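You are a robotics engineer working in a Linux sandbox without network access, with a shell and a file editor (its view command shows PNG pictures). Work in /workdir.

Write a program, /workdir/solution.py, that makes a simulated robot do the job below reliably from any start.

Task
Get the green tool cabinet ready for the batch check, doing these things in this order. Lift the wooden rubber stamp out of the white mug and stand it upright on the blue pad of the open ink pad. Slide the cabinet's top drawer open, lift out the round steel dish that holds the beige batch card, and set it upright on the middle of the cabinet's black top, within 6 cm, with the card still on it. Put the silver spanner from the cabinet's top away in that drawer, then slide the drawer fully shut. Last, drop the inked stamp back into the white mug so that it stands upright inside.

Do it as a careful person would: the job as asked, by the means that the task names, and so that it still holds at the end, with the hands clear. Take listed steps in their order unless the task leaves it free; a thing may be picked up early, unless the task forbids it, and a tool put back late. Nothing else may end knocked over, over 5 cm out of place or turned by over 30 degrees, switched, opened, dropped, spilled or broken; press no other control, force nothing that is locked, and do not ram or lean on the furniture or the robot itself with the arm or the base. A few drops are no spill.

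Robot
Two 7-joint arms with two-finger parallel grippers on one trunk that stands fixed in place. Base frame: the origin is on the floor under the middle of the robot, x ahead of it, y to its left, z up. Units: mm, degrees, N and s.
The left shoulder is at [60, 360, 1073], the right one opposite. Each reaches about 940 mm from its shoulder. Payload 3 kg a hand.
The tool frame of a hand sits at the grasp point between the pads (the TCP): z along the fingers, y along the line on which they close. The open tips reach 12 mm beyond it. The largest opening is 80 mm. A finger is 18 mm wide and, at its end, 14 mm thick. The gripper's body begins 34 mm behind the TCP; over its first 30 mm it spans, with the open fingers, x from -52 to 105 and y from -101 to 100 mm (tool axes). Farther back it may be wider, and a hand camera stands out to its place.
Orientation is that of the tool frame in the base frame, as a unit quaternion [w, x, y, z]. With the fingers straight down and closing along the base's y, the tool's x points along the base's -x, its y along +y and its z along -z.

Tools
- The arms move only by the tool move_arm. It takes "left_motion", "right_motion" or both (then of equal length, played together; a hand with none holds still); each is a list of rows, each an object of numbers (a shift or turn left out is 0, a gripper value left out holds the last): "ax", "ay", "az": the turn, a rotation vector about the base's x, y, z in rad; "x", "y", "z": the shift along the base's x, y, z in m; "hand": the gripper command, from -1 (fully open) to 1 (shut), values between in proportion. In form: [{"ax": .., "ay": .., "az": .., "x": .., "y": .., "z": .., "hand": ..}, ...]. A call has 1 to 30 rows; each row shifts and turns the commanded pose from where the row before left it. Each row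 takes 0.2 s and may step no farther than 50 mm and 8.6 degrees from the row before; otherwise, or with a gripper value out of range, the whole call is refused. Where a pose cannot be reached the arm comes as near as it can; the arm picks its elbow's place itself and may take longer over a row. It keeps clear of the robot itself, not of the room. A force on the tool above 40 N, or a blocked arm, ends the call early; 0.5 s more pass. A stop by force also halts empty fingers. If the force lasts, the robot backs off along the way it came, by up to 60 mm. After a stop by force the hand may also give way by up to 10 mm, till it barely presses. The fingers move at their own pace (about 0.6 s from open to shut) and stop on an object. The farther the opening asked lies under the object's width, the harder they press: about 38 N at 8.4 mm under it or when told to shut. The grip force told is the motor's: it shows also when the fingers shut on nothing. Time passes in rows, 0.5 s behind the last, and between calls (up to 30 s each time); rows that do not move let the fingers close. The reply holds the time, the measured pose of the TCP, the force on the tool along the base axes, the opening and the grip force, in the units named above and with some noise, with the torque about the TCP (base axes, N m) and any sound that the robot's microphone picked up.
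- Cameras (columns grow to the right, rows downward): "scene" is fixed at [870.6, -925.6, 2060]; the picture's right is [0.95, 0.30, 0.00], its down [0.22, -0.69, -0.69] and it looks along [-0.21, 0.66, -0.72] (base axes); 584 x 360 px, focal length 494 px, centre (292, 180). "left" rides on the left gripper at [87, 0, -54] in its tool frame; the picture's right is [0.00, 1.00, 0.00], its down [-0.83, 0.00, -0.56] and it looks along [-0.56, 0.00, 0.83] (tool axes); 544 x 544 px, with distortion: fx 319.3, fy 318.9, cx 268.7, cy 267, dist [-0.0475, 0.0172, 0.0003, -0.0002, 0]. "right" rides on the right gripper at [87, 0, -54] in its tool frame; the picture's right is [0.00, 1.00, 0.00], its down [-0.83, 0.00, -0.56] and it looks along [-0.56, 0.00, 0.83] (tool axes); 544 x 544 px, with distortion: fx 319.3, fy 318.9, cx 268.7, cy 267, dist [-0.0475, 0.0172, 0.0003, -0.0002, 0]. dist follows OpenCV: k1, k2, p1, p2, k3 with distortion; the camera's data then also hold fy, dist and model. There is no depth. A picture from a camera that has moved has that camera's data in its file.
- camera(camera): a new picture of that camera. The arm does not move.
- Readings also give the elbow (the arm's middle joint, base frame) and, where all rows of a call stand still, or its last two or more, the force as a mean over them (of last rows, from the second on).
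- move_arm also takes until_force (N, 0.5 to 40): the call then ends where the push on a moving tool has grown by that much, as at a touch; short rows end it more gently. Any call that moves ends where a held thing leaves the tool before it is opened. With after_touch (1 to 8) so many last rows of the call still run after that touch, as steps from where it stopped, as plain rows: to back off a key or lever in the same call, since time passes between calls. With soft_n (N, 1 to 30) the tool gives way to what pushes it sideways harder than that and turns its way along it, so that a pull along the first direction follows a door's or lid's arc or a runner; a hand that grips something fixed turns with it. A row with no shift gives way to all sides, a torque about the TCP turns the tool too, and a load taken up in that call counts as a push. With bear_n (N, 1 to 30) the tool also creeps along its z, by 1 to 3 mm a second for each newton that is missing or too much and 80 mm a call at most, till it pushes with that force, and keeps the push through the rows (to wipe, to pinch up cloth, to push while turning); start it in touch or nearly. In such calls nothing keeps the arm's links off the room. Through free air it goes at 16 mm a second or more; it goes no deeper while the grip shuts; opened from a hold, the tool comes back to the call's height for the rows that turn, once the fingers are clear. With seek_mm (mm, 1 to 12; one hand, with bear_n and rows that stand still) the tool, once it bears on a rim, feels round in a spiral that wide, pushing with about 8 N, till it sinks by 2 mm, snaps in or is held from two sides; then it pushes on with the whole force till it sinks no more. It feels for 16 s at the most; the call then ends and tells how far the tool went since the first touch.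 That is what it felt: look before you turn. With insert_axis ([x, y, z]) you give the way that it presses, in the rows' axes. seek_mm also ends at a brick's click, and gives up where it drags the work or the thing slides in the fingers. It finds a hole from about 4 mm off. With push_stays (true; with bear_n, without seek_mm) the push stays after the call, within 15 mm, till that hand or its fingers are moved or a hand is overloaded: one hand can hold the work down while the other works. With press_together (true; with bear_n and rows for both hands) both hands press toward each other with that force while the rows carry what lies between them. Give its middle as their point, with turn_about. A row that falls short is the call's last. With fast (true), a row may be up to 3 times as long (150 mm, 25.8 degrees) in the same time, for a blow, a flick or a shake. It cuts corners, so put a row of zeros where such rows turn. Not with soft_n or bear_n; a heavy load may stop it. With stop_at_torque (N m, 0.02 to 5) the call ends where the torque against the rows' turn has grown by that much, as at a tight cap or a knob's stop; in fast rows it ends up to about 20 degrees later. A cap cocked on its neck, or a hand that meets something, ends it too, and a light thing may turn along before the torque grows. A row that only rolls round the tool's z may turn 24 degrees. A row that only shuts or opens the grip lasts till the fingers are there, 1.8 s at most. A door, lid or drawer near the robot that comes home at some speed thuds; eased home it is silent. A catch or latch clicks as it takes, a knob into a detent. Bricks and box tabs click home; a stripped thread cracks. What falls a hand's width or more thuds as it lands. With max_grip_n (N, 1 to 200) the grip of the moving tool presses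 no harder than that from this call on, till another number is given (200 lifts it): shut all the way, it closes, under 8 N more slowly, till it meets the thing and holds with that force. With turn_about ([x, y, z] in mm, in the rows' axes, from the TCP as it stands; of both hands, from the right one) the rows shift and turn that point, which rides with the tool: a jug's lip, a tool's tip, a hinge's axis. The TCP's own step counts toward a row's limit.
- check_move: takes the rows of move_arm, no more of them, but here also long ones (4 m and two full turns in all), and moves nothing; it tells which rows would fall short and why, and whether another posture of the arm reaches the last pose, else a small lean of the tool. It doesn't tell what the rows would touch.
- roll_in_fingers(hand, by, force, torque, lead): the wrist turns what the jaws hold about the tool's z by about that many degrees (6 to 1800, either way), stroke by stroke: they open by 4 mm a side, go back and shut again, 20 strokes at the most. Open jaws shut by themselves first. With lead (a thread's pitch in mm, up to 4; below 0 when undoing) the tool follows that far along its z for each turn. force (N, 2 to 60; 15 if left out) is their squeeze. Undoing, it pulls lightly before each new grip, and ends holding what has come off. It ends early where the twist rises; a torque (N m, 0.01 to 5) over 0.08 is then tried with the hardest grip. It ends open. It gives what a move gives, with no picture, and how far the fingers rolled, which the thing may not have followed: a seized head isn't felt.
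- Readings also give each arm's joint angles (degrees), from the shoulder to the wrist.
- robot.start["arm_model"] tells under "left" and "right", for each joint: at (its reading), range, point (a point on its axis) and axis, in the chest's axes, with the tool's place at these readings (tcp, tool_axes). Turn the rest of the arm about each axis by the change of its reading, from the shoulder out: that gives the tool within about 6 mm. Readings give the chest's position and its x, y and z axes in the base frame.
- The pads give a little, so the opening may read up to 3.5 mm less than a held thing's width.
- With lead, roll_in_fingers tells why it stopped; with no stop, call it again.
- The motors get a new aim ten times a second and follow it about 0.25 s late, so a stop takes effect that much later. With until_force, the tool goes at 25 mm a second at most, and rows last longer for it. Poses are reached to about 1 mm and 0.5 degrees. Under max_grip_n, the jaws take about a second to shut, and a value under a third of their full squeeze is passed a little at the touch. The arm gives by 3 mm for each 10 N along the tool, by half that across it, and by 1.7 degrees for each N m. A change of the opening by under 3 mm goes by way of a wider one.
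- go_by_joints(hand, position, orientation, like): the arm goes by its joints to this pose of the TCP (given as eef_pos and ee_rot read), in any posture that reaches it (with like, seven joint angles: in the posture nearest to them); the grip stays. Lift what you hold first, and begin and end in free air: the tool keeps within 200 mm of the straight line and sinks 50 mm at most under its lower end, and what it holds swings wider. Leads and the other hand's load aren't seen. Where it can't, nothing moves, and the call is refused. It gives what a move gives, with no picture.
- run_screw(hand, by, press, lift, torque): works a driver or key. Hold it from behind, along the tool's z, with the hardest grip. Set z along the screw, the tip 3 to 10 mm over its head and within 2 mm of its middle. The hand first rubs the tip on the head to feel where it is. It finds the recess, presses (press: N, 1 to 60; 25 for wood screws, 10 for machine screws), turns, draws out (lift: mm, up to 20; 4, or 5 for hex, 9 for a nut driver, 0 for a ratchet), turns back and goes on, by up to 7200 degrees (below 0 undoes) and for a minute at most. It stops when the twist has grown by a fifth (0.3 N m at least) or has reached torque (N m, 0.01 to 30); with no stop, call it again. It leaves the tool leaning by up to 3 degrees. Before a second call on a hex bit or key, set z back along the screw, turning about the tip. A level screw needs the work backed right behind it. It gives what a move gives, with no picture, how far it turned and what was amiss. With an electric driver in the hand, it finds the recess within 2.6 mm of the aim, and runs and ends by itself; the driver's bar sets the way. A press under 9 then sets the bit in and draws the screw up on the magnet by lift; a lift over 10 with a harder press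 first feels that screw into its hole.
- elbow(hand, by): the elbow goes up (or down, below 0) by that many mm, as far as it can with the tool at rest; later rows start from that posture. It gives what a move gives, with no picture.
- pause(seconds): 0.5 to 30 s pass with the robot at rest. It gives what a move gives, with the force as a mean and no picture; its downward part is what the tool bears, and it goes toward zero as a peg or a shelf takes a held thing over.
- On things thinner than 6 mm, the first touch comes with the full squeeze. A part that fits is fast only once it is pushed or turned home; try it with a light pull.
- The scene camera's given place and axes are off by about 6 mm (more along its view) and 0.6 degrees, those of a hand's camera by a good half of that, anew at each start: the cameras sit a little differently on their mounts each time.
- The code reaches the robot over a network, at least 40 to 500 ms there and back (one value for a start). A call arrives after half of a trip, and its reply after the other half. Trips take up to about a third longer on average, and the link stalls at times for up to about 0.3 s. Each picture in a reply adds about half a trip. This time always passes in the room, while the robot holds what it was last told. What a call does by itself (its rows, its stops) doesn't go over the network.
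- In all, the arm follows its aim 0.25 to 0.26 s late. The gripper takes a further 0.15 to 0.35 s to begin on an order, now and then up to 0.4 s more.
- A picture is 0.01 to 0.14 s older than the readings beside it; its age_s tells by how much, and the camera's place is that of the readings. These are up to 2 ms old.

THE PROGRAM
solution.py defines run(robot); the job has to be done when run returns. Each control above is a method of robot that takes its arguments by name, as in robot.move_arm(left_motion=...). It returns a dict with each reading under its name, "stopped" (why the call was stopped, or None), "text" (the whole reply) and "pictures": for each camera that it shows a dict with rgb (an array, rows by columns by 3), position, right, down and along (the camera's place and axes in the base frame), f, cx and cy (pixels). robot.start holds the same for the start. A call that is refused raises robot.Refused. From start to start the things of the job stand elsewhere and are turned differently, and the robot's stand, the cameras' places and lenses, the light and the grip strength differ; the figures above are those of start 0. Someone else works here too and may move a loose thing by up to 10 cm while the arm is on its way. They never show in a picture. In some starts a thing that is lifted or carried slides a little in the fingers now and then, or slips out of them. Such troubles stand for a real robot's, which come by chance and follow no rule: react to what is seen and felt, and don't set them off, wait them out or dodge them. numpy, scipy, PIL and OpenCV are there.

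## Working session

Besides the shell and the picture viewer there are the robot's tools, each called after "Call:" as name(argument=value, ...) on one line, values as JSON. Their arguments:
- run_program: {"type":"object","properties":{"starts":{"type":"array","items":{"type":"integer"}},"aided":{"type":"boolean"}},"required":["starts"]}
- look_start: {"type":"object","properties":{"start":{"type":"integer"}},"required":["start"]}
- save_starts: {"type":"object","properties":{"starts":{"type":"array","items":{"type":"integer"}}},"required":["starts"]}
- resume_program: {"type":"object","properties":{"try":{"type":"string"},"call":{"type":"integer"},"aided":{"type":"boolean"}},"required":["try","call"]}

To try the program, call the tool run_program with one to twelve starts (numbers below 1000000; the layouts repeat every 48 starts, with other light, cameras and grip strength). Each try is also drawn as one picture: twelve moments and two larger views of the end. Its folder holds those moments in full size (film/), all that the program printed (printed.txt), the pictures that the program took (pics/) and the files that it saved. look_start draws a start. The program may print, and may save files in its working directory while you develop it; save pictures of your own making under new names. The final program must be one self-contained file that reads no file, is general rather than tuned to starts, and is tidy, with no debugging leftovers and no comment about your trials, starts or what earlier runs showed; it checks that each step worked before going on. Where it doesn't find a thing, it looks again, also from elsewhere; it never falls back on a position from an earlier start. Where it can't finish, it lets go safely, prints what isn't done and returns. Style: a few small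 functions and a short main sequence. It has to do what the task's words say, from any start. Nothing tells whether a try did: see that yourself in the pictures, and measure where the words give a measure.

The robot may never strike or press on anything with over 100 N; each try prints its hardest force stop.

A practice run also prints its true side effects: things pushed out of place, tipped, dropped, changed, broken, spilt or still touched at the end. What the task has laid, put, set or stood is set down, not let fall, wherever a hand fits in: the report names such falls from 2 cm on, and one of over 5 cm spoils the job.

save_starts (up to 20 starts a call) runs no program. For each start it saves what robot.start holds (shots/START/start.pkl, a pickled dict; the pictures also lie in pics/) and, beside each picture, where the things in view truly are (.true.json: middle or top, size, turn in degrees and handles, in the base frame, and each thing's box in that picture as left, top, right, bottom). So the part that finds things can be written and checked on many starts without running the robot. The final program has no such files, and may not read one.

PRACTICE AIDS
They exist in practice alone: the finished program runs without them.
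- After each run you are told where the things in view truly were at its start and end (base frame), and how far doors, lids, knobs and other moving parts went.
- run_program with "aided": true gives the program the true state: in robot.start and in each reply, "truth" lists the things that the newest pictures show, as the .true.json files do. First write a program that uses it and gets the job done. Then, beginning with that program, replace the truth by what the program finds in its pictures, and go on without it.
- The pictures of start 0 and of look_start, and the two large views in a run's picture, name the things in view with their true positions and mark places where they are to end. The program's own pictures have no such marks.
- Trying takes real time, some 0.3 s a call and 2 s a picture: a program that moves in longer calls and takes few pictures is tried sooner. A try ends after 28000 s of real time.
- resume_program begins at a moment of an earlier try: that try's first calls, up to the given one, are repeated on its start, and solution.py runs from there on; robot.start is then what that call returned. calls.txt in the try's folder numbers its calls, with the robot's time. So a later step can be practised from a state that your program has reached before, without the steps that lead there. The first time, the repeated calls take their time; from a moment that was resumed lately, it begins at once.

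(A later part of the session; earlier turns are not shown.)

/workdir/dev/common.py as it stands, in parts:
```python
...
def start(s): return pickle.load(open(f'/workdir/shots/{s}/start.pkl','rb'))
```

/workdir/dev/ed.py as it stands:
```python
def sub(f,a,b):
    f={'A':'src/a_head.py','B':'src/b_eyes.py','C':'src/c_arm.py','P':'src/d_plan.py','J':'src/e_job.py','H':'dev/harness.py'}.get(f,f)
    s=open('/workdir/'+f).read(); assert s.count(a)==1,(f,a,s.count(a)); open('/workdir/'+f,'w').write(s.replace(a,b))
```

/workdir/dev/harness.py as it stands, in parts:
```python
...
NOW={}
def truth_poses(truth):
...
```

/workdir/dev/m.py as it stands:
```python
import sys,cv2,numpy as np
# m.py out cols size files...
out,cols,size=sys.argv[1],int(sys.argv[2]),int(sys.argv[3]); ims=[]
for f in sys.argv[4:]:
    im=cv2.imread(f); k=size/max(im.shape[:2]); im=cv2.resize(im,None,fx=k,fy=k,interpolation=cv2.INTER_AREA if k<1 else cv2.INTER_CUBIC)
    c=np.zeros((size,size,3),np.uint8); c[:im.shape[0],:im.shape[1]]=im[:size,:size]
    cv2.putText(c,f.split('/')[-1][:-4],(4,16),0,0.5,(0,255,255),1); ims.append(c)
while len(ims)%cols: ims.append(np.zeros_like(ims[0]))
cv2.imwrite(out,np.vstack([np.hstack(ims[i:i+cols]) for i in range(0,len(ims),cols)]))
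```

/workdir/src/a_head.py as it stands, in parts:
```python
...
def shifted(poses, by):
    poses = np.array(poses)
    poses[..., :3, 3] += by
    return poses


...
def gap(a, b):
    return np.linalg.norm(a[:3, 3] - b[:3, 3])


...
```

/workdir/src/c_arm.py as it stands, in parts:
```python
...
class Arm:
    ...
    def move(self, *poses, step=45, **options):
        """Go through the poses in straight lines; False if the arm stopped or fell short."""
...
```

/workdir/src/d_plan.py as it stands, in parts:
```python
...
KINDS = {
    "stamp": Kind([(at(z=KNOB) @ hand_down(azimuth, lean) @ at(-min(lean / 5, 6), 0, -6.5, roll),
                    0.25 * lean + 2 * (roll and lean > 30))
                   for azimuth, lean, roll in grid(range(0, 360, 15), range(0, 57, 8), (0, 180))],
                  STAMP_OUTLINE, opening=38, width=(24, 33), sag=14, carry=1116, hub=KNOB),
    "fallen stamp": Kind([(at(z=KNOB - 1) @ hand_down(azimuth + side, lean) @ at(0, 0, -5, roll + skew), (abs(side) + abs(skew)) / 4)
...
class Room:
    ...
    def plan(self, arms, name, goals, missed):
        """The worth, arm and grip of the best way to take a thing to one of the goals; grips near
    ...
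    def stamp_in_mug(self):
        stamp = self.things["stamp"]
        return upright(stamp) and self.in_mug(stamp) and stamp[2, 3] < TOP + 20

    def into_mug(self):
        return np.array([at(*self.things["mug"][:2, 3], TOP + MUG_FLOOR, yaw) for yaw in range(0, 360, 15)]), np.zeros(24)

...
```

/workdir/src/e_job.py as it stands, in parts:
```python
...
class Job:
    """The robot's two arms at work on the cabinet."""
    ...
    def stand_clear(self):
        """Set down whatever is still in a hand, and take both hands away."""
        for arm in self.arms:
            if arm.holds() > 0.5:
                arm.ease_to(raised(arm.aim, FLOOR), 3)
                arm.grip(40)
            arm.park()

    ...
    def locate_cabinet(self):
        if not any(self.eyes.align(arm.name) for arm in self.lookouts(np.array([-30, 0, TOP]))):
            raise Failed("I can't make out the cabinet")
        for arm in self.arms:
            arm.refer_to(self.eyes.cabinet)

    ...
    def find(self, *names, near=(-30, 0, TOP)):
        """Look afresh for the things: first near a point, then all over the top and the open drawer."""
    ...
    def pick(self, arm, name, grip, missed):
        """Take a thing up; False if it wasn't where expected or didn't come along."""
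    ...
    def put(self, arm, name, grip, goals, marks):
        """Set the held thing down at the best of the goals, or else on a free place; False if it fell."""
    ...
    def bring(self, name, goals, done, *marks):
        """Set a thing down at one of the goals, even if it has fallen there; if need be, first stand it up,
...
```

Call:
resume_program(try="034_start497", call=135, aided=true)

```text
start 497: the program crashed; ended at 311 s after 1 calls; force stops 0; side effects: stamp is still touched; picture: runs/035_start497/film.png
truly, at the start (base frame, mm): rubber stamp middle [714.0, -200.0, 1003.0], turned 0.0 degrees; ink pad top [718.0, 246.0, 974.0], turned -101.0 degrees; top tool cabinet drawer middle [719.0, 0.0, 872.0], slid to 0.0 (shut 0.0, open 375.0); tool cabinet top top [818.0, 0.0, 960.0], turned -90.0 degrees; spanner middle [637.0, -9.0, 964.0], turned -109.0 degrees; enamel mug middle [729.0, -200.0, 1000.0], turned 0.0 degrees
truly, at the end (base frame, mm): ink pad top [718.0, 246.0, 974.0], turned -101.0 degrees; top tool cabinet drawer middle [719.0, 0.0, 872.0], slid to -0.0 (shut 0.0, open 375.0); steel parts dish middle [816.0, -3.0, 977.0], turned 39.0 degrees; tool cabinet top top [818.0, 0.0, 960.0], turned -90.0 degrees; enamel mug middle [730.0, -201.0, 1000.0], turned 0.0 degrees; batch card middle [816.0, -3.0, 974.0], turned 39.0 degrees; second tool cabinet drawer middle [719.0, 0.0, 779.0], slid to 0.0 (shut 0.0, open 375.0); third tool cabinet drawer middle [719.0, 0.0, 685.0], slid to 0.0 (shut 0.0, open 375.0)
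truly, parts that move: top tool cabinet drawer slides from 0 (shut) to 375 (open) mm: 0 at the start, 0 to 362.5 on the way, -0 at the end; second tool cabinet drawer slides from 0 (shut) to 375 (open) mm: 0 at the start, 0 to 0 on the way, 0 at the end; third tool cabinet drawer slides from 0 (shut) to 375 (open) mm: 0 at the start, 0 to 0 on the way, 0 at the end; fourth tool cabinet drawer slides from 0 (shut) to 375 (open) mm: 0 at the start, 0 to 0 on the way, 0 at the end
start [719.8, -204.0, 1034.9] z [ 0.38 -0.38 -0.84] x [-0.62  0.58 -0.54] F [-0.2, 0.1, 0.1] open 30.0 45.3 stopped in row 20 (left hand): the force on the tool changed by as much as was asked; the commanded pose now lies on the row's line, as far along as the tool got
     {'name': 'rubber stamp', 'centre': [717.0, -201.0, 1003.0], 'size': [62.0, 32.0, 78.0], 'yaw': -76.0, 'tilt': 1, 'foot_top_z': [964.0, 1043.0], 'handles': [[717.0, -201.0, 1025.0]]}
     {'name': 'enamel mug', 'centre': [730.0, -201.0, 1000.0], 'size': [118.0, 86.0, 80.0], 'yaw': 0.0, 'tilt': 0, 'foot_top_z': [960.0, 1040.0], 'handles': [[786.0, -201.0, 1011.0]]}
Traceback (most recent call last):
  File "solution.py", line 10, in run
    show("pic", robot.camera(camera="left"))
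    ~~~~^^^^^^^^^^^^^^^^^^^^^^^^^^^^^^^^^^^^
  File "solution.py", line 4, in show
    R = Rotation.from_quat(np.roll(r["left_ee_rot"], -1)).as_matrix()
                                   ~^^^^^^^^^^^^^^^
KeyError: 'left_ee_rot'
```

```bash
cd /workdir; cat > solution.py <<'EOF'
import numpy as np, cv2
from scipy.spatial.transform import Rotation
def show(tag, r):
    if "left_ee_rot" in r:
        print(tag, r["left_eef_pos"], "F", r["left_wrist_force"], "T", r["left_wrist_torque"], "open", r["left_opening"], r["left_finger_force"], r["stopped"])
    for t in r.get("truth", []):
        if tag == "pic" and t["name"] in ("enamel mug", "rubber stamp"): print("    ", t["name"], t["centre"], t["tilt"], t["foot_top_z"])
def run(robot):
    show("up6", robot.move_arm(left_motion=[{"z": 0.006}]))
    show("pic", robot.camera(camera="left"))
    show("open36", robot.move_arm(left_motion=[{"hand": 1 - 36 / 40}]))
    show("pic", robot.camera(camera="left"))
    show("pause", robot.pause(seconds=1))
    for _ in range(4):
        show("up", robot.move_arm(left_motion=[{"z": 0.008}]))
        show("pause", robot.pause(seconds=1))
        show("pic", robot.camera(camera="left"))
EOF
```

```text
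(no output)
```

Call:
resume_program(try="034_start497", call=135, aided=true)

```text
start 497: the program ran to its end; ended at 325 s after 17 calls; force stops 0; side effects: mug was pushed out of place; mug is still touched; picture: runs/036_start497/film.png
truly, at the start (base frame, mm): rubber stamp middle [714.0, -200.0, 1003.0], turned 0.0 degrees; ink pad top [718.0, 246.0, 974.0], turned -101.0 degrees; top tool cabinet drawer middle [719.0, 0.0, 872.0], slid to 0.0 (shut 0.0, open 375.0); tool cabinet top top [818.0, 0.0, 960.0], turned -90.0 degrees; spanner middle [637.0, -9.0, 964.0], turned -109.0 degrees; enamel mug middle [729.0, -200.0, 1000.0], turned 0.0 degrees
truly, at the end (base frame, mm): rubber stamp middle [722.0, -207.0, 1029.0], turned -77.0 degrees; ink pad top [718.0, 246.0, 974.0], turned -101.0 degrees; top tool cabinet drawer middle [719.0, 0.0, 872.0], slid to -0.0 (shut 0.0, open 375.0); steel parts dish middle [816.0, -3.0, 977.0], turned 39.0 degrees; tool cabinet top top [818.0, 0.0, 960.0], turned -90.0 degrees; enamel mug middle [740.0, -209.0, 1030.0], turned 3.0 degrees; batch card middle [816.0, -3.0, 974.0], turned 39.0 degrees; second tool cabinet drawer middle [719.0, 0.0, 779.0], slid to 0.0 (shut 0.0, open 375.0); third tool cabinet drawer middle [719.0, 0.0, 685.0], slid to 0.0 (shut 0.0, open 375.0)
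truly, parts that move: top tool cabinet drawer slides from 0 (shut) to 375 (open) mm: 0 at the start, 0 to 0 on the way, -0 at the end; second tool cabinet drawer slides from 0 (shut) to 375 (open) mm: 0 at the start, 0 to 0 on the way, 0 at the end; third tool cabinet drawer slides from 0 (shut) to 375 (open) mm: 0 at the start, 0 to 0 on the way, 0 at the end
up6 [719.9, -205.4, 1040.6] F [1.6, -0.6, -0.3] T [0.03, 0.01, 0.04] open 30.0 45.3 None
     rubber stamp [717.0, -202.0, 1009.0] 1 [969.0, 1048.0]
     enamel mug [729.0, -201.0, 1000.0] 0 [960.0, 1040.0]
open36 [720.0, -205.2, 1040.4] F [-0.5, -0.8, 0.2] T [-0.02, -0.02, -0.03] open 35.4 0.1 None
     rubber stamp [717.0, -203.0, 1003.0] 1 [964.0, 1042.0]
     enamel mug [731.0, -200.0, 1000.0] 1 [960.0, 1041.0]
pause [720.1, -205.2, 1040.4] F [-1.3, -0.8, 0.7] T [0.03, -0.03, 0.0] open 35.4 0.1 None
up [720.3, -204.9, 1049.2] F [0.4, 0.6, -1.1] T [0.02, 0.04, 0.03] open 35.4 0.1 None
pause [720.2, -204.9, 1048.7] F [1.0, 0.3, -0.8] T [0.0, 0.04, 0.0] open 35.5 0.0 None
     rubber stamp [722.0, -207.0, 1009.0] 10 [964.0, 1053.0]
     enamel mug [735.0, -205.0, 1007.0] 10 [955.0, 1058.0]
up [720.3, -204.8, 1056.1] F [0.4, -0.6, -2.4] T [0.01, 0.0, 0.02] open 35.5 0.0 None
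pause [720.3, -204.7, 1055.8] F [-0.2, -0.6, -0.9] T [0.01, 0.01, -0.03] open 35.7 0.1 None
     rubber stamp [722.0, -207.0, 1012.0] 19 [964.0, 1060.0]
     enamel mug [740.0, -209.0, 1013.0] 19 [953.0, 1074.0]
up [720.5, -205.0, 1064.1] F [0.2, 0.1, -1.5] T [0.03, 0.0, 0.0] open 35.7 0.1 None
pause [720.6, -205.0, 1064.2] F [0.7, 0.2, -1.7] T [0.0, 0.04, 0.0] open 35.7 0.2 None
     rubber stamp [723.0, -207.0, 1020.0] 19 [972.0, 1069.0]
     enamel mug [740.0, -209.0, 1022.0] 19 [961.0, 1083.0]
up [720.2, -205.1, 1072.8] F [0.4, 0.8, -1.8] T [0.04, 0.02, -0.02] open 35.7 0.1 None
pause [720.2, -204.9, 1072.9] F [-1.2, -0.2, -1.9] T [0.02, 0.01, 0.02] open 35.7 0.0 None
     rubber stamp [722.0, -207.0, 1029.0] 20 [980.0, 1077.0]
     enamel mug [740.0, -209.0, 1030.0] 20 [969.0, 1092.0]
```

```bash
cd /workdir; cat dev/harness.py; echo ------; cat dev/drops.py; echo -----; cat dev/build.sh; echo ----; cat dev/brief.sh; grep -n "log(" src/e_job.py | head -30
```

```text
# ---- development harness
import pickle, time
np.set_printoptions(precision=1, suppress=True, linewidth=200)
NOW={}
def truth_poses(truth):
    N={'rubber stamp':'stamp','enamel mug':'mug','spanner':'spanner','steel parts dish':'dish'}; out={}
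    for t in truth:
        n=N.get(t['name'])
        if t['name']=='ink pad' and 'top' in t: n='pad'; p=at(*t['top'],t['yaw'])
        elif n is None: continue
        elif n=='stamp':
            c=np.array(t['centre']); p=at(*c,t['yaw'])
            if t['tilt']>3:
                z=unit(np.array(t['handles'][0])-c); x=unit(p[:3,0]-z*(z@p[:3,0])+[0,0,1e-3]); p[:3,:3]=np.c_[x,np.cross(z,x),z]
            p=p@at(z=-39)
        else:
            p=at(*t['centre'][:2],t['foot_top_z'][0]+(2 if n=='spanner' else 0),t['yaw'])
            if n=='mug': p=p@at(-15.5)
        out[n]=(p,t.get('tilt',0))
    return out
def show(p): return '%s y%d'%(np.round(p[:3,3]).astype(int),yaw_of(p))+(' t%d'%np.degrees(np.arccos(p[2,2].clip(-1,1))) if p[2,2]<.998 else '')
def log(*a):
    if a[0] in ('   see','   held'):
        name,score,pose=('stamp',*a[1:]) if a[0]=='   held' else a[1:4]; wanted=a[0]=='   held' or a[4]; a=[a[0],name+'!'*wanted,'%.2f'%score]
        if score<.3 and not wanted: return
        if pose is not None:
            a.append(show(pose)); T=NOW.get('truth',{}).get(name)
            if T:
                t=np.linalg.inv(NOW['job'].eyes.cabinet)@T[0]; a.append('err %s'%(pose-t)[:3,3])
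                if gap(pose,t)>5 and score>LOOKS[name].least or T[1]>3: a.append(('WRONG ' if gap(pose,t)>5 else '')+'true %s tilt %d'%(show(t),T[1]))
    print(*a, file=open('log.txt', 'a'))
class Spy:
    def __init__(s, robot): s._r=robot; s.start=robot.start; s.Refused=robot.Refused; s.n=0; s.keep(robot.start)
    def keep(s,r):
        if r.get('pictures'):
            pickle.dump({k:v for k,v in r.items() if k!='text'},open('shot%03d.pkl'%s.n,'wb')); NOW['truth']=truth_poses(r.get('truth',[]))
    def __getattr__(s, name):
        def call(**kw):
            try: r=getattr(s._r,name)(**kw)
            except s.Refused as e: log('REFUSED',name,e); raise
            s.n+=1
            if name=='camera':
                j=NOW.get('job'); r['state']=j and dict(things=dict(j.room.things),drawer=j.room.drawer,cabinet=j.eyes.cabinet,mount=j.eyes.mounts[kw['camera']])
                log('#%d'%s.n,'camera',kw['camera']); s.keep(r); return r
            if name=='check_move':
                if 'short' in r['text']: log('#%d'%s.n,'check',r['text'][:130])
                return r
            h=kw.get('hand') or ('left' if 'left_motion' in kw else 'right')
            rows=kw.get(h+'_motion',[]); j=NOW.get('job'); C=np.linalg.inv(j.eyes.cabinet) if j else np.eye(4)
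            ex=[l.replace('the force on the tool changed by as much as was asked; the commanded pose now lies on the row\'s line, as far along as the tool got','touch')[:200] for l in r['text'].split('\n') if not l.startswith(('left_','right_','chest','clock','truth','stops so')) and 'joints allow' not in l]
            log('#%d'%s.n,r['clock'],h[0].upper(),name[:4],len(rows),kw.get('until_force',''),(C@tool_pose(r,h))[:3,3],'F',np.round(r[h+'_wrist_force']).astype(int),'w',r[h+'_opening'],'q',np.round(r[h+'_joint angles']).astype(int),*ex)
            return r
        return call
_move=Arm.move
def _m(self,*poses,**kw):
    r=_move(self,*poses,**kw); e=self.pose()[:3,3]-poses[-1][:3,3]
    if np.linalg.norm(e)>3.5 and 'until_force' not in kw: log('      off',e,'lean',round(np.degrees(np.arccos(-poses[-1][2,2].clip(-1,1)))))
    return r
Arm.move=_m
_init=Job.__init__
def _i(self,robot): _init(self,robot); NOW['job']=self
Job.__init__=_i
_loc=Job.locate_cabinet
def _l(self):
    rough=self.eyes.cabinet; _loc(self); log('cabinet',self.eyes.cabinet[:2,3],'%.2f'%yaw_of(self.eyes.cabinet),'rough',rough[:2,3])
Job.locate_cabinet=_l
_run=run
def run(robot):
    t=time.process_time()
    try: _run(Spy(robot))
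    finally: log('cpu',time.process_time()-t)
------

# ---- dev: let the stamp fall at awkward places and recover it
def _run(robot):
    job=Job(robot); room=job.room; job.locate_cabinet(); job.find("mug","stamp","pad","spanner")
    rng=np.random.default_rng(int(abs(robot.start['left_eef_pos'][0])*10)+SEED)
    for what in SPOTS:
        T=room.things; a=rng.uniform(0,360)
        p={'wall':at(rng.uniform(130,160),rng.uniform(-120,120),TOP),'mug':T['mug']@at(yaw=a)@at(rng.uniform(70,90)),'mugrim':T['mug']@at(yaw=a)@at(35),
           'pad':T['pad']@at(yaw=a)@at(40),'front':at(-150,rng.uniform(-200,250),TOP),'spanner':T['spanner'],'side':at(rng.uniform(-100,50),265,TOP)}[what]
        goals=np.array([at(p[0,3],p[1,3],TOP+90,yaw) for yaw in rng.uniform(0,360,6)]),np.zeros(6)
        for _ in range(4):
            worth,arm,grip=room.plan(job.arms,'stamp',room.anywhere(job.arms,'stamp',[at()]),[])
            w2=room.plan(job.arms,'stamp',goals,[])
            if w2[0]>-20: worth,arm,grip=w2
            if job.pick(arm,'stamp',grip,[]): break
        pose=room.best_goals(arm,'stamp',grip[None],goals)[1][0]
        job.carry(arm,'stamp',arm.within_reach(pose@grip))
        if what not in ('mugrim',):
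            tilt=turn('z',rng.uniform(0,360)); tilt=tilt@turn('x',28)@tilt.T; t=arm.aim.copy(); t[:3,:3]=tilt[:3,:3]@t[:3,:3]
            if arm.can_move(t) and clearance(arm.body(t),room.obstacles(['stamp'])+room.surfaces())>5: arm.move(t)
        arm.grip(50); log('plan DROP',what,show(p))
        try:
            job.find('stamp',near=p[:3,3]); log('plan LIES',show(room.things['stamp']),'true',NOW['truth'].get('stamp') and show(np.linalg.inv(job.eyes.cabinet)@NOW['truth']['stamp'][0]))
            spots=room.anywhere(job.arms,'stamp',[at()])
            job.bring('stamp',lambda:spots,lambda:upright(room.things['stamp']) and min(gap(room.things['stamp'],q) for q in spots[0])<30)
            print(what,'recovered')
        except Failed as e: print(what,'FAILED',e); break
    job.stand_clear()
SEED=0; SPOTS=['pad','mug','wall','front','spanner','mugrim']
-----
cd /workdir; cat src/a_head.py src/b_eyes.py src/c_arm.py src/d_plan.py src/e_job.py dev/harness.py $1 > solution.py; python3 -c "import solution"
----
for d in "$@"; do echo == $d; grep -E "^(plan|shove|REFUSED|Stopped|cabinet|early|drawer|cpu|pull)|WRONG|stopped|reach|left the|slid|thud|heard" $d/log.txt | grep -v "hand): touch" | grep -v "was None" | cut -c1-220; cat $d/printed.txt; done
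133:            log("early", early)
181:            log("plan", name, round(worth, 1), arm and arm.name, upright(room.things[name]))
189:                log("plan relay", name, round(detour[0], 1), detour[1] and detour[1].name)
211:            log("shove", worth, arm.name, start[:3, 3], start[:3, 2], by)
245:                log("pull", arm.name, y, azimuth)
259:            log("drawer", self.room.drawer)
275:            log("drawer", room.drawer)
```

```bash
cd /workdir; P=runs/034_start500/pics; ls $P/*.png | tail -14; python dev/m.py /tmp/m1.png 4 330 $(ls $P/*.png | tail -12)
```

```text
runs/034_start500/pics/123_left.png
runs/034_start500/pics/125_left.png
runs/034_start500/pics/132_left.png
runs/034_start500/pics/149_left.png
runs/034_start500/pics/154_left.png
runs/034_start500/pics/159_left.png
runs/034_start500/pics/161_left.png
runs/034_start500/pics/168_left.png
runs/034_start500/pics/175_right.png
runs/034_start500/pics/183_right.png
runs/034_start500/pics/185_right.png
runs/034_start500/pics/187_right.png
runs/034_start500/pics/195_right.png
runs/034_start500/pics/199_left.png
```

View /tmp/m1.png

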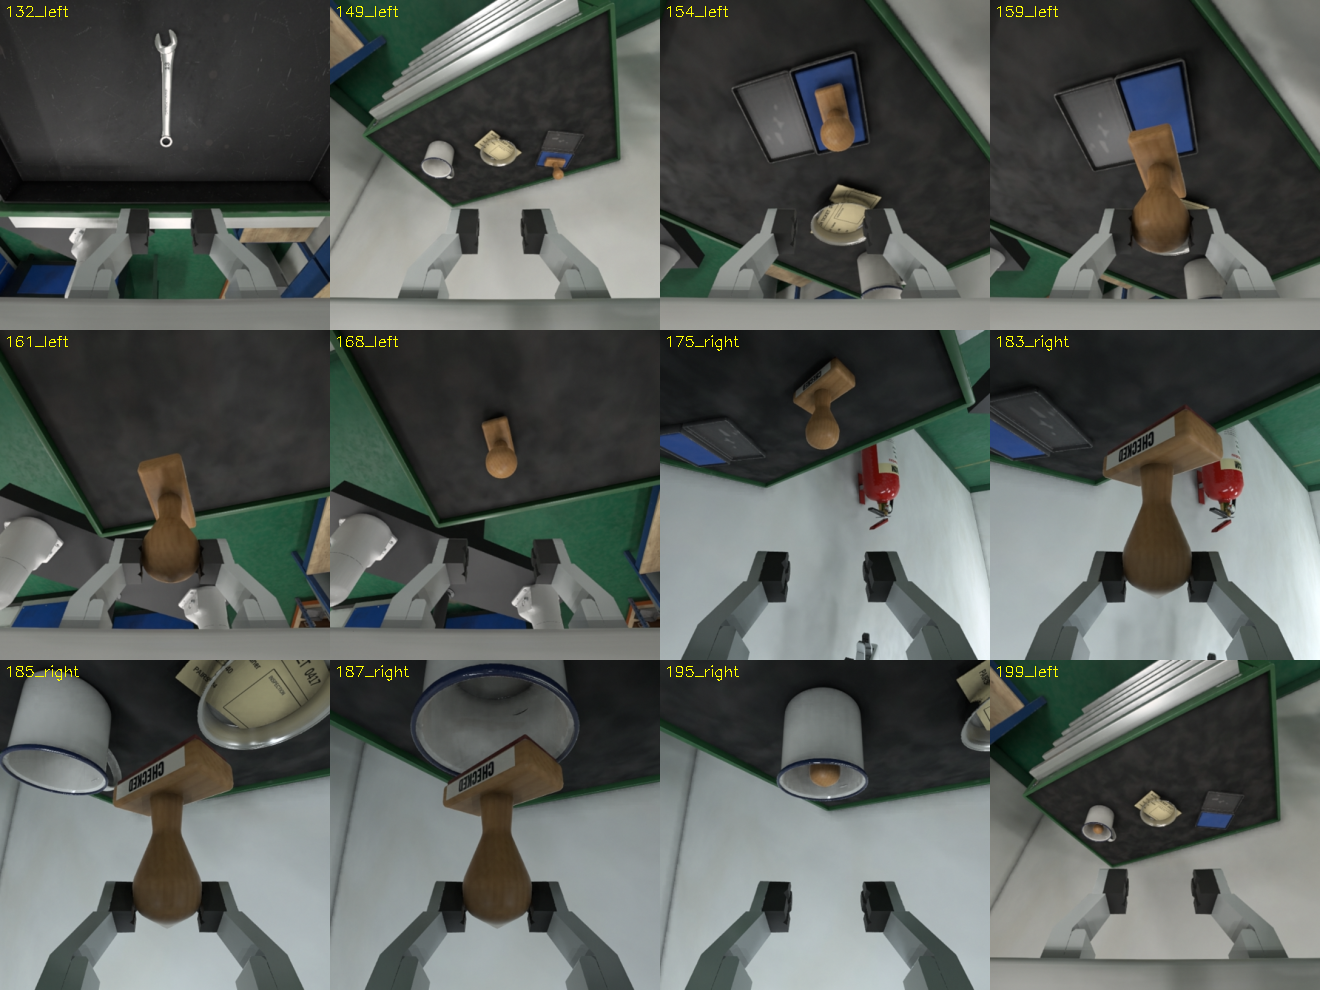

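```bash
cd /workdir; python - <<'EOF'
import sys; sys.path.insert(0,'dev')
from ed import sub
sub('J','''arm.move(shifted(arm.aim, [0, 0, 6]))       # lower down, opening fingers would jam in the mug''',
        '''arm.move(shifted(arm.aim, [0, 0, 14]))      # lower down, open fingers would catch under the mug's lip''')
EOF
cat > dev/mugtest.py <<'EOF'

# ---- dev: take the stamp out of the mug and put it back, at many leans
def _run(robot):
    job=Job(robot); room=job.room; job.locate_cabinet(); job.find("mug","stamp","pad","spanner")
    kind=KINDS['stamp']; base=kind.costs.copy(); leans=np.round(np.degrees(np.arccos(-kind.grips[:,2,2].clip(-1,1))))
    rng=np.random.default_rng(int(abs(robot.start['left_eef_pos'][0])*10))
    def state(arm):
        T=truth_poses(robot._r.camera(camera='scene')['truth']); C=np.linalg.inv(job.eyes.cabinet)
        return {k:(C@v[0],v[1]) for k,v in {**NOW['truth'],**T}.items()}
    out=[]
    for lean in LEANS:
        kind.costs=base*0+3*abs(leans-lean)/8+rng.uniform(0,3,len(base))
        worth,arm,grip=room.plan(job.arms,'stamp',room.into_mug(),[])
        got=int(np.round(np.degrees(np.arccos(-grip[2,2].clip(-1,1)))))
        a=state(arm)
        if not job.pick(arm,'stamp',grip,[]): ok=None
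        else:
            b=state(arm); ok=job.put(arm,'stamp',grip,room.into_mug,('mug',)); c=state(arm)
            out.append('%s%d:%.0f/%.0f/t%d'%(arm.name[0],got,gap(a['mug'][0],b['mug'][0]),gap(b['mug'][0],c['mug'][0]),c['stamp'][1])+('' if ok else ' FELL'))
        if not ok or not room.stamp_in_mug():
            out.append('redo'); kind.costs=base; job.find('mug','stamp'); job.bring('stamp',room.into_mug,room.stamp_in_mug,'mug')
    print(*out); job.stand_clear()
LEANS=[32,40,48,24,16,56,32,40,0]
EOF
sh dev/build.sh dev/mugtest.py
```

```text
(no output)
```

Call:
run_program(starts=[497,500,493,494,496,499,502,17], aided=true)

```text
start 497: the program ran to its end; ended at 348 s after 234 calls; force stops 0; side effects: none; picture: runs/037_start497/film.png
truly, at the start (base frame, mm): rubber stamp middle [714.0, -200.0, 1003.0], turned 0.0 degrees; ink pad top [718.0, 246.0, 974.0], turned -101.0 degrees; top tool cabinet drawer middle [719.0, 0.0, 872.0], slid to 0.0 (shut 0.0, open 375.0); tool cabinet top top [818.0, 0.0, 960.0], turned -90.0 degrees; spanner middle [637.0, -9.0, 964.0], turned -109.0 degrees; enamel mug middle [729.0, -200.0, 1000.0], turned 0.0 degrees
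truly, at the end (base frame, mm): rubber stamp middle [721.0, -189.0, 1003.0], turned 2.0 degrees; ink pad top [718.0, 246.0, 974.0], turned -101.0 degrees; top tool cabinet drawer middle [719.0, 0.0, 872.0], slid to 0.0 (shut 0.0, open 375.0); tool cabinet top top [818.0, 0.0, 960.0], turned -90.0 degrees; spanner middle [637.0, -9.0, 964.0], turned -109.0 degrees; enamel mug middle [736.0, -193.0, 1000.0], turned 2.0 degrees
truly, parts that move: top tool cabinet drawer slides from 0 (shut) to 375 (open) mm: 0 at the start, 0 to 0 on the way, 0 at the end; second tool cabinet drawer slides from 0 (shut) to 375 (open) mm: 0 at the start, 0 to 0 on the way, 0 at the end; third tool cabinet drawer slides from 0 (shut) to 375 (open) mm: 0 at the start, 0 to 0 on the way, 0 at the end
r16:1/0/t0 r16:1/1/t0 r16:0/1/t0 r16:0/3/t0 r16:2/0/t0 r16:0/1/t0 r16:1/2/t0 r16:0/0/t0 r0:0/3/t0

start 500: the program ran to its end; ended at 410 s after 237 calls; force stops 0; side effects: none; picture: runs/037_start500/film.png
truly, at the start (base frame, mm): rubber stamp middle [898.0, -49.0, 1003.0], turned 45.0 degrees; ink pad top [815.0, 306.0, 974.0], turned 101.0 degrees; top tool cabinet drawer middle [756.0, 49.0, 872.0], slid to 0.0 (shut 0.0, open 375.0); tool cabinet top top [826.0, 119.0, 960.0], turned -45.0 degrees; spanner middle [583.0, 160.0, 964.0], turned 121.0 degrees; enamel mug middle [909.0, -39.0, 1000.0], turned 45.0 degrees
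truly, at the end (base frame, mm): rubber stamp middle [905.0, -29.0, 1003.0], turned 69.0 degrees; ink pad top [815.0, 306.0, 974.0], turned 101.0 degrees; top tool cabinet drawer middle [756.0, 49.0, 872.0], slid to 0.0 (shut 0.0, open 375.0); tool cabinet top top [826.0, 119.0, 960.0], turned -45.0 degrees; spanner middle [583.0, 160.0, 964.0], turned 121.0 degrees; enamel mug middle [913.0, -20.0, 1000.0], turned 50.0 degrees
truly, parts that move: top tool cabinet drawer slides from 0 (shut) to 375 (open) mm: 0 at the start, 0 to 0 on the way, 0 at the end; second tool cabinet drawer slides from 0 (shut) to 375 (open) mm: 0 at the start, 0 to 0 on the way, 0 at the end; third tool cabinet drawer slides from 0 (shut) to 375 (open) mm: 0 at the start, 0 to 0 on the way, 0 at the end
r40:1/1/t0 r40:1/0/t0 r40:2/1/t0 r40:4/1/t0 r40:2/1/t0 r48:1/2/t0 r40:1/2/t0 r40:3/15/t0 r48:2/2/t0

start 493: the program ran to its end; ended at 252 s after 160 calls; force stops 0; side effects: none; picture: runs/037_start493/film.png
truly, at the start (base frame, mm): rubber stamp middle [850.0, -191.0, 1003.0], turned 0.0 degrees; ink pad top [862.0, 254.0, 974.0], turned -25.0 degrees; top tool cabinet drawer middle [819.0, 50.0, 872.0], slid to 0.0 (shut 0.0, open 375.0); tool cabinet top top [918.0, 50.0, 960.0], turned -90.0 degrees; spanner middle [790.0, 46.0, 964.0], turned -63.0 degrees; enamel mug middle [865.0, -191.0, 1000.0], turned 0.0 degrees
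truly, at the end (base frame, mm): rubber stamp middle [848.0, -186.0, 1003.0], turned -76.0 degrees; ink pad top [862.0, 254.0, 974.0], turned -25.0 degrees; top tool cabinet drawer middle [819.0, 50.0, 872.0], slid to 0.0 (shut 0.0, open 375.0); tool cabinet top top [918.0, 50.0, 960.0], turned -90.0 degrees; spanner middle [790.0, 46.0, 964.0], turned -63.0 degrees; enamel mug middle [862.0, -188.0, 1000.0], turned 0.0 degrees; rubber mallet middle [470.0, -728.0, 929.0], turned 85.0 degrees
truly, parts that move: top tool cabinet drawer slides from 0 (shut) to 375 (open) mm: 0 at the start, 0 to 0 on the way, 0 at the end; second tool cabinet drawer slides from 0 (shut) to 375 (open) mm: 0 at the start, 0 to 0 on the way, 0 at the end; third tool cabinet drawer slides from 0 (shut) to 375 (open) mm: 0 at the start, 0 to 0 on the way, 0 at the end
r24:0/0/t0 r24:0/0/t0 r24:1/0/t0 r24:2/0/t0 redo redo redo redo redo

start 494: the program ran to its end; ended at 266 s after 172 calls; force stops 0; side effects: none; picture: runs/037_start494/film.png
truly, at the start (base frame, mm): rubber stamp middle [750.0, -199.0, 1003.0], turned 0.0 degrees; ink pad top [889.0, 229.0, 974.0], turned -178.0 degrees; top tool cabinet drawer middle [719.0, -50.0, 872.0], slid to 0.0 (shut 0.0, open 375.0); tool cabinet top top [818.0, -50.0, 960.0], turned -90.0 degrees; spanner middle [635.0, -58.0, 964.0], turned 99.0 degrees; enamel mug middle [765.0, -199.0, 1000.0], turned 0.0 degrees; ink pad middle [890.0, 193.0, 968.0], turned -178.0 degrees
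truly, at the end (base frame, mm): rubber stamp middle [754.0, -182.0, 1003.0], turned 5.0 degrees; ink pad top [889.0, 229.0, 974.0], turned -178.0 degrees; top tool cabinet drawer middle [719.0, -50.0, 872.0], slid to 0.0 (shut 0.0, open 375.0); tool cabinet top top [818.0, -50.0, 960.0], turned -90.0 degrees; spanner middle [635.0, -58.0, 964.0], turned 99.0 degrees; enamel mug middle [770.0, -187.0, 1000.0], turned 0.0 degrees
truly, parts that move: top tool cabinet drawer slides from 0 (shut) to 375 (open) mm: 0 at the start, 0 to 0 on the way, 0 at the end; second tool cabinet drawer slides from 0 (shut) to 375 (open) mm: 0 at the start, 0 to 0 on the way, 0 at the end; third tool cabinet drawer slides from 0 (shut) to 375 (open) mm: 0 at the start, 0 to 0 on the way, 0 at the end
r16:0/1/t0 redo r16:2/0/t0 redo r16:3/2/t0 r16:2/1/t0 redo redo redo

start 496: the program ran to its end; ended at 383 s after 185 calls; force stops 0; side effects: none; picture: runs/037_start496/film.png
truly, at the start (base frame, mm): rubber stamp middle [750.0, -118.0, 1003.0], turned 0.0 degrees; ink pad top [859.0, 206.0, 974.0], turned -36.0 degrees; top tool cabinet drawer middle [719.0, 0.0, 872.0], slid to 0.0 (shut 0.0, open 375.0); tool cabinet top top [818.0, 0.0, 960.0], turned -90.0 degrees; spanner middle [679.0, 219.0, 964.0], turned -154.0 degrees; enamel mug middle [765.0, -118.0, 1000.0], turned 0.0 degrees; ink pad middle [880.0, 235.0, 968.0], turned -36.0 degrees
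truly, at the end (base frame, mm): rubber stamp middle [762.0, -108.0, 1003.0], turned 2.0 degrees; ink pad top [859.0, 206.0, 974.0], turned -36.0 degrees; top tool cabinet drawer middle [719.0, 0.0, 872.0], slid to 0.0 (shut 0.0, open 375.0); tool cabinet top top [818.0, 0.0, 960.0], turned -90.0 degrees; spanner middle [679.0, 219.0, 964.0], turned -154.0 degrees; enamel mug middle [774.0, -107.0, 1000.0], turned 1.0 degrees
truly, parts that move: top tool cabinet drawer slides from 0 (shut) to 375 (open) mm: 0 at the start, 0 to 0 on the way, 0 at the end; second tool cabinet drawer slides from 0 (shut) to 375 (open) mm: 0 at the start, 0 to 0 on the way, 0 at the end; third tool cabinet drawer slides from 0 (shut) to 375 (open) mm: 0 at the start, 0 to 0 on the way, 0 at the end
r16:1/1/t0 r16:4/1/t0 redo r16:2/1/t0 redo redo redo redo r8:1/0/t0

start 499: the program ran to its end; ended at 248 s after 154 calls; force stops 0; side effects: none; picture: runs/037_start499/film.png
truly, at the start (base frame, mm): rubber stamp middle [791.0, 340.0, 1003.0], turned 45.0 degrees; ink pad top [705.0, 738.0, 974.0], turned 117.0 degrees; top tool cabinet drawer middle [685.0, 402.0, 872.0], slid to 0.0 (shut 0.0, open 375.0); tool cabinet top top [755.0, 472.0, 960.0], turned -45.0 degrees; spanner middle [668.0, 527.0, 964.0], turned 41.0 degrees; enamel mug middle [802.0, 351.0, 1000.0], turned 45.0 degrees
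truly, at the end (base frame, mm): rubber stamp middle [786.0, 342.0, 1003.0], turned 44.0 degrees; ink pad top [705.0, 738.0, 974.0], turned 117.0 degrees; top tool cabinet drawer middle [685.0, 402.0, 872.0], slid to 0.0 (shut 0.0, open 375.0); tool cabinet top top [755.0, 472.0, 960.0], turned -45.0 degrees; spanner middle [668.0, 527.0, 964.0], turned 41.0 degrees; enamel mug middle [799.0, 354.0, 1000.0], turned 45.0 degrees
truly, parts that move: top tool cabinet drawer slides from 0 (shut) to 375 (open) mm: 0 at the start, 0 to 0 on the way, 0 at the end; second tool cabinet drawer slides from 0 (shut) to 375 (open) mm: 0 at the start, 0 to 0 on the way, 0 at the end; third tool cabinet drawer slides from 0 (shut) to 375 (open) mm: 0 at the start, 0 to 0 on the way, 0 at the end
redo redo l16:0/1/t0 redo l16:0/1/t0 redo l16:0/0/t0 redo redo

start 502: the program ran to its end; ended at 308 s after 172 calls; force stops 0; side effects: none; picture: runs/037_start502/film.png
truly, at the start (base frame, mm): rubber stamp middle [820.0, 312.0, 1003.0], turned 45.0 degrees; ink pad top [606.0, 658.0, 974.0], turned -114.0 degrees; top tool cabinet drawer middle [685.0, 402.0, 872.0], slid to 0.0 (shut 0.0, open 375.0); tool cabinet top top [755.0, 472.0, 960.0], turned -45.0 degrees; spanner middle [639.0, 412.0, 964.0], turned 153.0 degrees; enamel mug middle [830.0, 322.0, 1000.0], turned 45.0 degrees
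truly, at the end (base frame, mm): rubber stamp middle [829.0, 313.0, 1003.0], turned -43.0 degrees; ink pad top [606.0, 658.0, 974.0], turned -114.0 degrees; top tool cabinet drawer middle [685.0, 402.0, 872.0], slid to 0.0 (shut 0.0, open 375.0); tool cabinet top top [755.0, 472.0, 960.0], turned -45.0 degrees; spanner middle [639.0, 412.0, 964.0], turned 153.0 degrees; enamel mug middle [836.0, 319.0, 1000.0], turned 43.0 degrees; ink pad middle [639.0, 643.0, 968.0], turned -114.0 degrees
truly, parts that move: top tool cabinet drawer slides from 0 (shut) to 375 (open) mm: 0 at the start, 0 to 0 on the way, 0 at the end; second tool cabinet drawer slides from 0 (shut) to 375 (open) mm: 0 at the start, 0 to 0 on the way, 0 at the end; third tool cabinet drawer slides from 0 (shut) to 375 (open) mm: 0 at the start, 0 to 0 on the way, 0 at the end
l16:0/1/t0 l16:1/1/t0 redo l16:2/1/t0 redo l16:2/1/t0 redo redo l8:0/2/t0

start 17: the program ran to its end; ended at 312 s after 206 calls; force stops 0; side effects: none; picture: runs/037_start17/film.png
truly, at the start (base frame, mm): rubber stamp middle [714.0, -200.0, 1003.0], turned 0.0 degrees; ink pad top [718.0, 246.0, 974.0], turned -101.0 degrees; top tool cabinet drawer middle [719.0, 0.0, 872.0], slid to 0.0 (shut 0.0, open 375.0); tool cabinet top top [818.0, 0.0, 960.0], turned -90.0 degrees; spanner middle [637.0, -9.0, 964.0], turned -109.0 degrees; enamel mug middle [729.0, -200.0, 1000.0], turned 0.0 degrees; ink pad middle [754.0, 239.0, 968.0], turned -101.0 degrees
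truly, at the end (base frame, mm): rubber stamp middle [718.0, -200.0, 1003.0], turned -179.0 degrees; ink pad top [718.0, 246.0, 974.0], turned -101.0 degrees; top tool cabinet drawer middle [719.0, 0.0, 872.0], slid to 0.0 (shut 0.0, open 375.0); tool cabinet top top [818.0, 0.0, 960.0], turned -90.0 degrees; spanner middle [637.0, -9.0, 964.0], turned -109.0 degrees; enamel mug middle [734.0, -199.0, 1000.0], turned -2.0 degrees
truly, parts that move: top tool cabinet drawer slides from 0 (shut) to 375 (open) mm: 0 at the start, 0 to 0 on the way, 0 at the end; second tool cabinet drawer slides from 0 (shut) to 375 (open) mm: 0 at the start, 0 to 0 on the way, 0 at the end; third tool cabinet drawer slides from 0 (shut) to 375 (open) mm: 0 at the start, 0 to 0 on the way, 0 at the end; fourth tool cabinet drawer slides from 0 (shut) to 375 (open) mm: 0 at the start, 0 to 0 on the way, 0 at the end
r16:0/1/t0 redo r16:0/1/t0 redo r16:0/1/t0 redo r16:1/1/t0 redo r0:0/0/t0 FELL redo
```

```bash
cd /workdir; sed -n 1,400p runs/037_start499/log.txt | cut -c1-170 | sed -n 12,50p
```

```text
#7 18.3 L go_b 0  [ -93.1 -103.6 1220.4] F [0 0 0] w 37.5 q [   0   18    5   78   -6   70 -162]
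#8 19.4 L move 2  [ -93.1 -104.1 1138.8] F [0 0 0] w 37.5 q [  -1   18    5   90   -7   58 -160]
#9 camera left
   see mug 0.75 [ -65 -116  960] y0 err [2.4 1.2 0. ]
   see stamp! 1.07 [ -66 -114  964] y178 err [1.4 2.4 0. ]
#10 21.3 L move 2  [ -93.1 -102.9 1220.4] F [1 0 0] w 37.5 q [  -1   18    5   78   -7   70 -161]
#11 27.2 L go_b 0  [-260.     0.2 1369.7] F [0 0 0] w 37.5 q [10 -4  1 80 -7 99 54]
#12 camera left
   see mug! 0.63 [ -67 -119  960] y0 err [ 0.  -1.9  0. ]
   see pad 0.90 [150 222 974] y71 err [-2.7 -4.2 -0. ] WRONG true [153 226 974] y72 tilt 0
   see spanner 0.93 [-22 100 960] y-4 err [ 0.3 -2.6 -0. ]
   see stamp! 0.93 [ -67 -119  964] y-152 err [ 0.4 -2.6  0. ]
#13 30.4 L move 1  [-260.     0.2 1369.7] F [0 0 0] w 37.5 q [10 -4  1 80 -7 99 54]
#14 32.8 L go_b 0  [ -84.2  -99.9 1219.7] F [0 0 1] w 37.5 q [ 7 18 -7 77  3 69 -3]
#15 33.9 L move 2  [ -83.7 -100.3 1138.3] F [0 1 0] w 37.5 q [ 7 18 -6 90  3 57 -3]
#16 camera left
   see mug 0.68 [ -68 -117  960] y0 err [-0.4  0.2  0. ]
   see stamp! 1.11 [ -67 -118  964] y0 err [ 0.1 -1.   0. ]
#17 36.2 L move 2  [ -84.4  -99.4 1219.4] F [0 0 1] w 37.5 q [ 7 18 -6 78  3 69 -3]
#18 38.4 L go_b 0  [-260.5   -0.1 1370.2] F [0 0 0] w 37.5 q [15 -4 -4 80 -7 99 55]
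#19 camera left
   see mug! 0.64 [ -67 -119  960] y0 err [ 0.3 -2.1  0. ]
   see pad 0.91 [150 222 974] y71 err [-2.5 -4.2 -0. ]
   see spanner 0.94 [-22 100 960] y-4 err [ 0.5 -2.7 -0. ]
   see stamp! 1.00 [ -67 -119  964] y0 err [ 0.6 -2.1  0. ]
#20 41.4 L move 1  [-260.1   -0.2 1370.1] F [0 0 0] w 37.5 q [15 -4 -4 80 -7 99 55]
#21 44.0 L go_b 0  [ -79.7  -96.5 1220.5] F [0 0 0] w 37.5 q [  8  19 -10  76   8  70 -18]
#22 45.1 L move 2  [ -80.   -97.  1137.9] F [0 0 0] w 37.5 q [  8  18  -9  89   8  58 -19]
#23 camera left
   see mug 0.68 [ -67 -116  960] y0 err [-0.2  0.6  0. ]
   see stamp! 1.12 [ -67 -118  964] y0 err [-0.1 -0.8  0. ]
#24 48.1 L move 6  [ -67.5 -119.1 1057. ] F [1 0 0] w 37.5 q [  8  26  -8  90   9  50 -19]
#25 50.6 L move 9 4 [ -65.9 -118.1 1032.6] F [0 0 0] w 37.5 q [  7  27  -7  92  10  46 -20]
#26 51.9 L move 1  [ -66.1 -118.3 1032.8] F [ 0  0 -1] w 29.4 q [  7  27  -7  92  10  46 -20]
#27 54.0 L move 7  [ -65.8 -118.  1122.6] F [0 0 0] w 29.4 q [  7  24  -8  84   9  58 -18]
#28 camera left
   held stamp! 0.96 [ -67 -116 1054] y0 err [-0.1  1.1  0.3]
   see mug 0.59 [ -67 -116  960] y0 err [0.2 0.5 0. ]
#29 57.0 L move 5  [   9.   -44.7 1135.9] F [ 0  0 -1] w 29.4 q [ -1  25  -9  79  12  61 -28]
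```

```bash
cd /workdir; grep -n "early" runs/037_start500/log.txt; n=$(grep -n "early" runs/037_start500/log.txt | sed -n 8p | cut -d: -f1); sed -n "$((n-30)),$((n+14))p" runs/037_start500/log.txt | cut -c1-190; echo; tail -50 runs/037_start17/log.txt | cut -c1-170 | head -32
```

```text
33:early -0.954736891588789
65:early -1.021261411838772
95:early -0.9531599860455593
127:early -0.44656523047918384
159:early 0.9592759627806604
191:early 2.3537901268635917
225:early 0.41327634779414346
257:early 5.076882742613748
289:early 0.49329628994199837
#159 310.2 R move 1  [ -66.  -163.1 1048.8] F [0 0 0] w 36.0 q [   2   59   35   53  -32   36 -178]
#160 311.7 R move 3  [ -65.7 -163.3 1100.3] F [ 0  0 -1] w 36.0 q [   4   58   36   47  -30   43 -180]
#161 313.1 R move 3  [-149.3 -138.5 1141. ] F [ 2  0 -1] w 36.0 q [ -13   35   41   83  -28   32 -176]
#162 camera right
   see mug 0.65 [ -68 -163  960] y0 err [-1.5  0.7 -0. ]
   see stamp! 1.09 [ -68 -160  964] y0 err [-0.2  0.4 -0. ]
#163 317.4 R move 1  [-149.3 -138.4 1141.7] F [0 0 1] w 37.7 q [ -13   35   41   83  -27   32 -176]
#164 318.6 R move 2  [-150.3 -137.7 1220.7] F [1 1 0] w 37.7 q [ -12   33   44   74  -24   42 -178]
#165 323.2 R go_b 0  [-129.6 -143.4 1219.4] F [0 1 0] w 37.7 q [ 38  34 -28  66  31  46 -24]
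#166 324.5 R move 2  [-130.  -144.1 1140.4] F [0 0 0] w 37.7 q [ 38  35 -25  76  34  35 -29]
#167 camera right
   see mug 0.52 [ -65 -164  960] y13 err [ 1.3 -0.5 -0. ]
   see stamp! 1.11 [ -65 -162  964] y0 err [ 2.9 -0.7 -0. ]
#168 328.1 R move 7  [ -64.6 -161.2 1059.3] F [ 0 -1  0] w 37.7 q [ 33  56 -24  52  37  38 -26]
#169 331.1 R move 9 4 [ -64.7 -162.9 1037.1] F [0 0 1] w 37.7 q [ 32  57 -22  53  37  36 -27] stopped in row 9 (right hand): touch
#170 333.1 R move 1  [ -64.7 -162.9 1037.1] F [0 0 0] w 33.0 q [ 32  57 -22  53  37  36 -27]
#171 334.5 R move 3 4 [ -63.9 -160.9 1035.1] F [0 0 0] w 32.6 q [ 32  57 -22  53  37  36 -28]
#172 336.0 R move 1  [ -64.  -161.2 1034.8] F [0 0 1] w 29.6 q [ 32  57 -22  54  37  35 -28]
#173 338.2 R move 7  [ -64.2 -160.6 1124.5] F [-2 -1  1] w 29.6 q [ 30  55 -24  43  33  46 -22]
#174 camera right
   held stamp! 0.94 [ -70 -159 1053] y0 err [-2.   0.2 -1.5]
#175 342.0 R move 4  [-103.7  -49.4 1141.5] F [0 0 0] w 29.6 q [ 50  33 -29  82  31  29 -21]
#176 camera right
   held stamp! 0.93 [-107  -49 1069] y0 err [-0.5  0.  -0.9]
   see mug! 0.64 [ -65 -160  960] y0 err [ 0.9  1.2 -0. ]
#177 345.6 R move 5  [ -63.3 -158.9 1126. ] F [ 0  0 -2] w 29.6 q [ 31  53 -22  47  35  42 -24]
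#178 camera right
   held stamp! 0.94 [ -66 -158 1054] y0 err [-0.   0.  -1.1]
#179 348.3 R move 2  [ -62.9 -160.1 1125.6] F [-1 -1 -1] w 29.6 q [ 31  54 -22  46  35  43 -24]
#180 353.3 R move 23 3 [ -61.  -161.1 1041.1] F [1 0 0] w 29.4 q [ 31  56 -19  54  37  33 -29] stopped in row 19 (right hand): touch
early 5.076882742613748
#181 354.5 R move 1  [ -61.3 -160.4 1054. ] F [ 0  0 -1] w 29.4 q [ 31  55 -19  54  36  34 -28]
#182 356.0 R move 1  [ -61.3 -160.2 1054.5] F [0 0 0] w 36.3 q [ 31  55 -19  54  36  34 -28]
#183 357.2 R move 2  [ -61.7 -160.2 1100. ] F [0 1 0] w 36.3 q [ 30  54 -20  50  34  39 -25]
#184 358.5 R move 2  [-128.  -143.4 1140.6] F [0 0 0] w 36.3 q [ 35  34 -21  77  34  32 -32]
#185 camera right
   see mug 0.50 [ -51 -164  960] y10 err [ 0.9  0.2 -0. ]
   see stamp! 1.13 [ -47 -163  964] y0 err [ 2.1 -0.6 -0. ]
#186 362.6 R move 1  [-127.8 -143.5 1140.6] F [0 0 0] w 38.5 q [ 35  34 -21  77  34  33 -31]
#187 363.8 R move 2  [-127.1 -143.4 1218.5] F [ 1  0 -1] w 38.5 q [ 35  33 -22  68  29  43 -26]
#188 367.3 R go_b 0  [-124.2  -86.3 1220.6] F [ 0 -2  0] w 38.5 q [  15   27   15   76  -43   39 -130]
#189 368.6 R move 2  [-123.7  -85.5 1139.6] F [-1 -1  0] w 38.5 q [  17   29   11   83  -49   31 -121]
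#190 camera right
   see mug 0.63 [ -53 -162  960] y4 err [-1.4  2.1 -0. ]
   see stamp! 1.16 [ -50 -162  964] y0 err [-0.6  0.1 -0. ]

   see mug! 0.62 [ -99 -200  960] y-2 err [ 2.5 -4.8  0. ] WRONG true [-101 -195  960] y-1 tilt 0
   see pad 0.99 [-100  245  974] y-101 err [ 2.6 -4.5  0. ] WRONG true [-102  250  974] y-100 tilt 0
   see spanner 0.90 [-181   -8  960] y-109 err [ 1.7 -3.  -0. ]
   see stamp! 0.92 [ -98 -106  960] y3 err [ 0.8 -3.7  0. ]
#162 275.2 R go_b 0  [-276.   -12.3 1369.9] F [0 0 0] w 36.2 q [38 10 -1 63 -6 99 34]
#163 camera right
   see mug! 0.60 [-100 -200  960] y-2 err [ 1.2 -5.1  0. ] WRONG true [-101 -195  960] y-1 tilt 0
   see pad 1.00 [-100  246  974] y-101 err [ 2.6 -3.7  0. ]
   see spanner 0.97 [-182   -8  960] y-109 err [ 1.1 -2.6 -0. ]
   see stamp! 0.97 [ -98 -107  960] y-1 err [ 1.  -5.1  0. ] WRONG true [ -99 -102  960] y-178 tilt 0
plan stamp 30.8 right True
#164 278.4 R move 1  [-276.1  -12.3 1369.9] F [0 0 0] w 38.5 q [38 10 -1 63 -6 99 34]
#165 280.7 R go_b 0  [ -98.3 -106.2 1221.2] F [-1  0  0] w 38.5 q [ 23  37  -4  42   3 101  21]
#166 282.4 R move 2  [ -98.1 -108.  1138.2] F [0 0 0] w 38.5 q [21 30 -1 67  1 83 22]
#167 camera right
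   see mug 0.65 [-101 -196  960] y-3 err [-0.1 -0.9  0. ]
   see spanner 0.42 [-182   -6  960] y-109 err [ 0.7 -0.3 -0. ]
   see stamp! 1.03 [ -99 -103  960] y1 err [ 0.2 -1.   0. ]
#168 284.8 R move 5  [ -97.8 -103.2 1054.6] F [ 0 -1  0] w 38.5 q [21 30  0 78  0 71 20]
#169 287.1 R move 9 4 [ -98.8 -102.  1025.9] F [0 0 0] w 38.5 q [21 31  0 81  0 68 20]
#170 288.1 R move 1  [ -98.8 -101.9 1025.9] F [-1  0  0] w 33.6 q [21 31  0 81  0 68 20]
#171 289.3 R move 3 4 [ -98.9 -103.6 1028.7] F [0 0 0] w 33.6 q [21 31  0 81  0 68 19]
#172 290.9 R move 1  [ -99.  -103.5 1028.7] F [-1  0  0] w 29.5 q [21 30  0 82  0 68 20]
#173 292.9 R move 7  [ -98.7 -104.  1123.2] F [ 0  0 -1] w 29.5 q [21 29  0 70  0 81 20]
#174 camera right
   held stamp! 0.95 [ -99 -104 1054] y0 err [-0.4  0.2  0.4]
   see mug 0.67 [-101 -195  960] y-3 err [ 0.  -0.4  0. ]
   see spanner 0.36 [-182   -5  960] y-109 err [ 0.6  0.1 -0. ]
#175 294.7 R move 2  [-102.9 -101.  1138.6] F [0 0 0] w 29.5 q [22 28  0 70  0 81 21]
#176 camera right
   held stamp! 0.95 [-102 -101 1070] y0 err [-0.4  0.2 -0.4]
   see mug! 0.67 [-101 -196  960] y-3 err [ 0.  -1.3  0. ]
```

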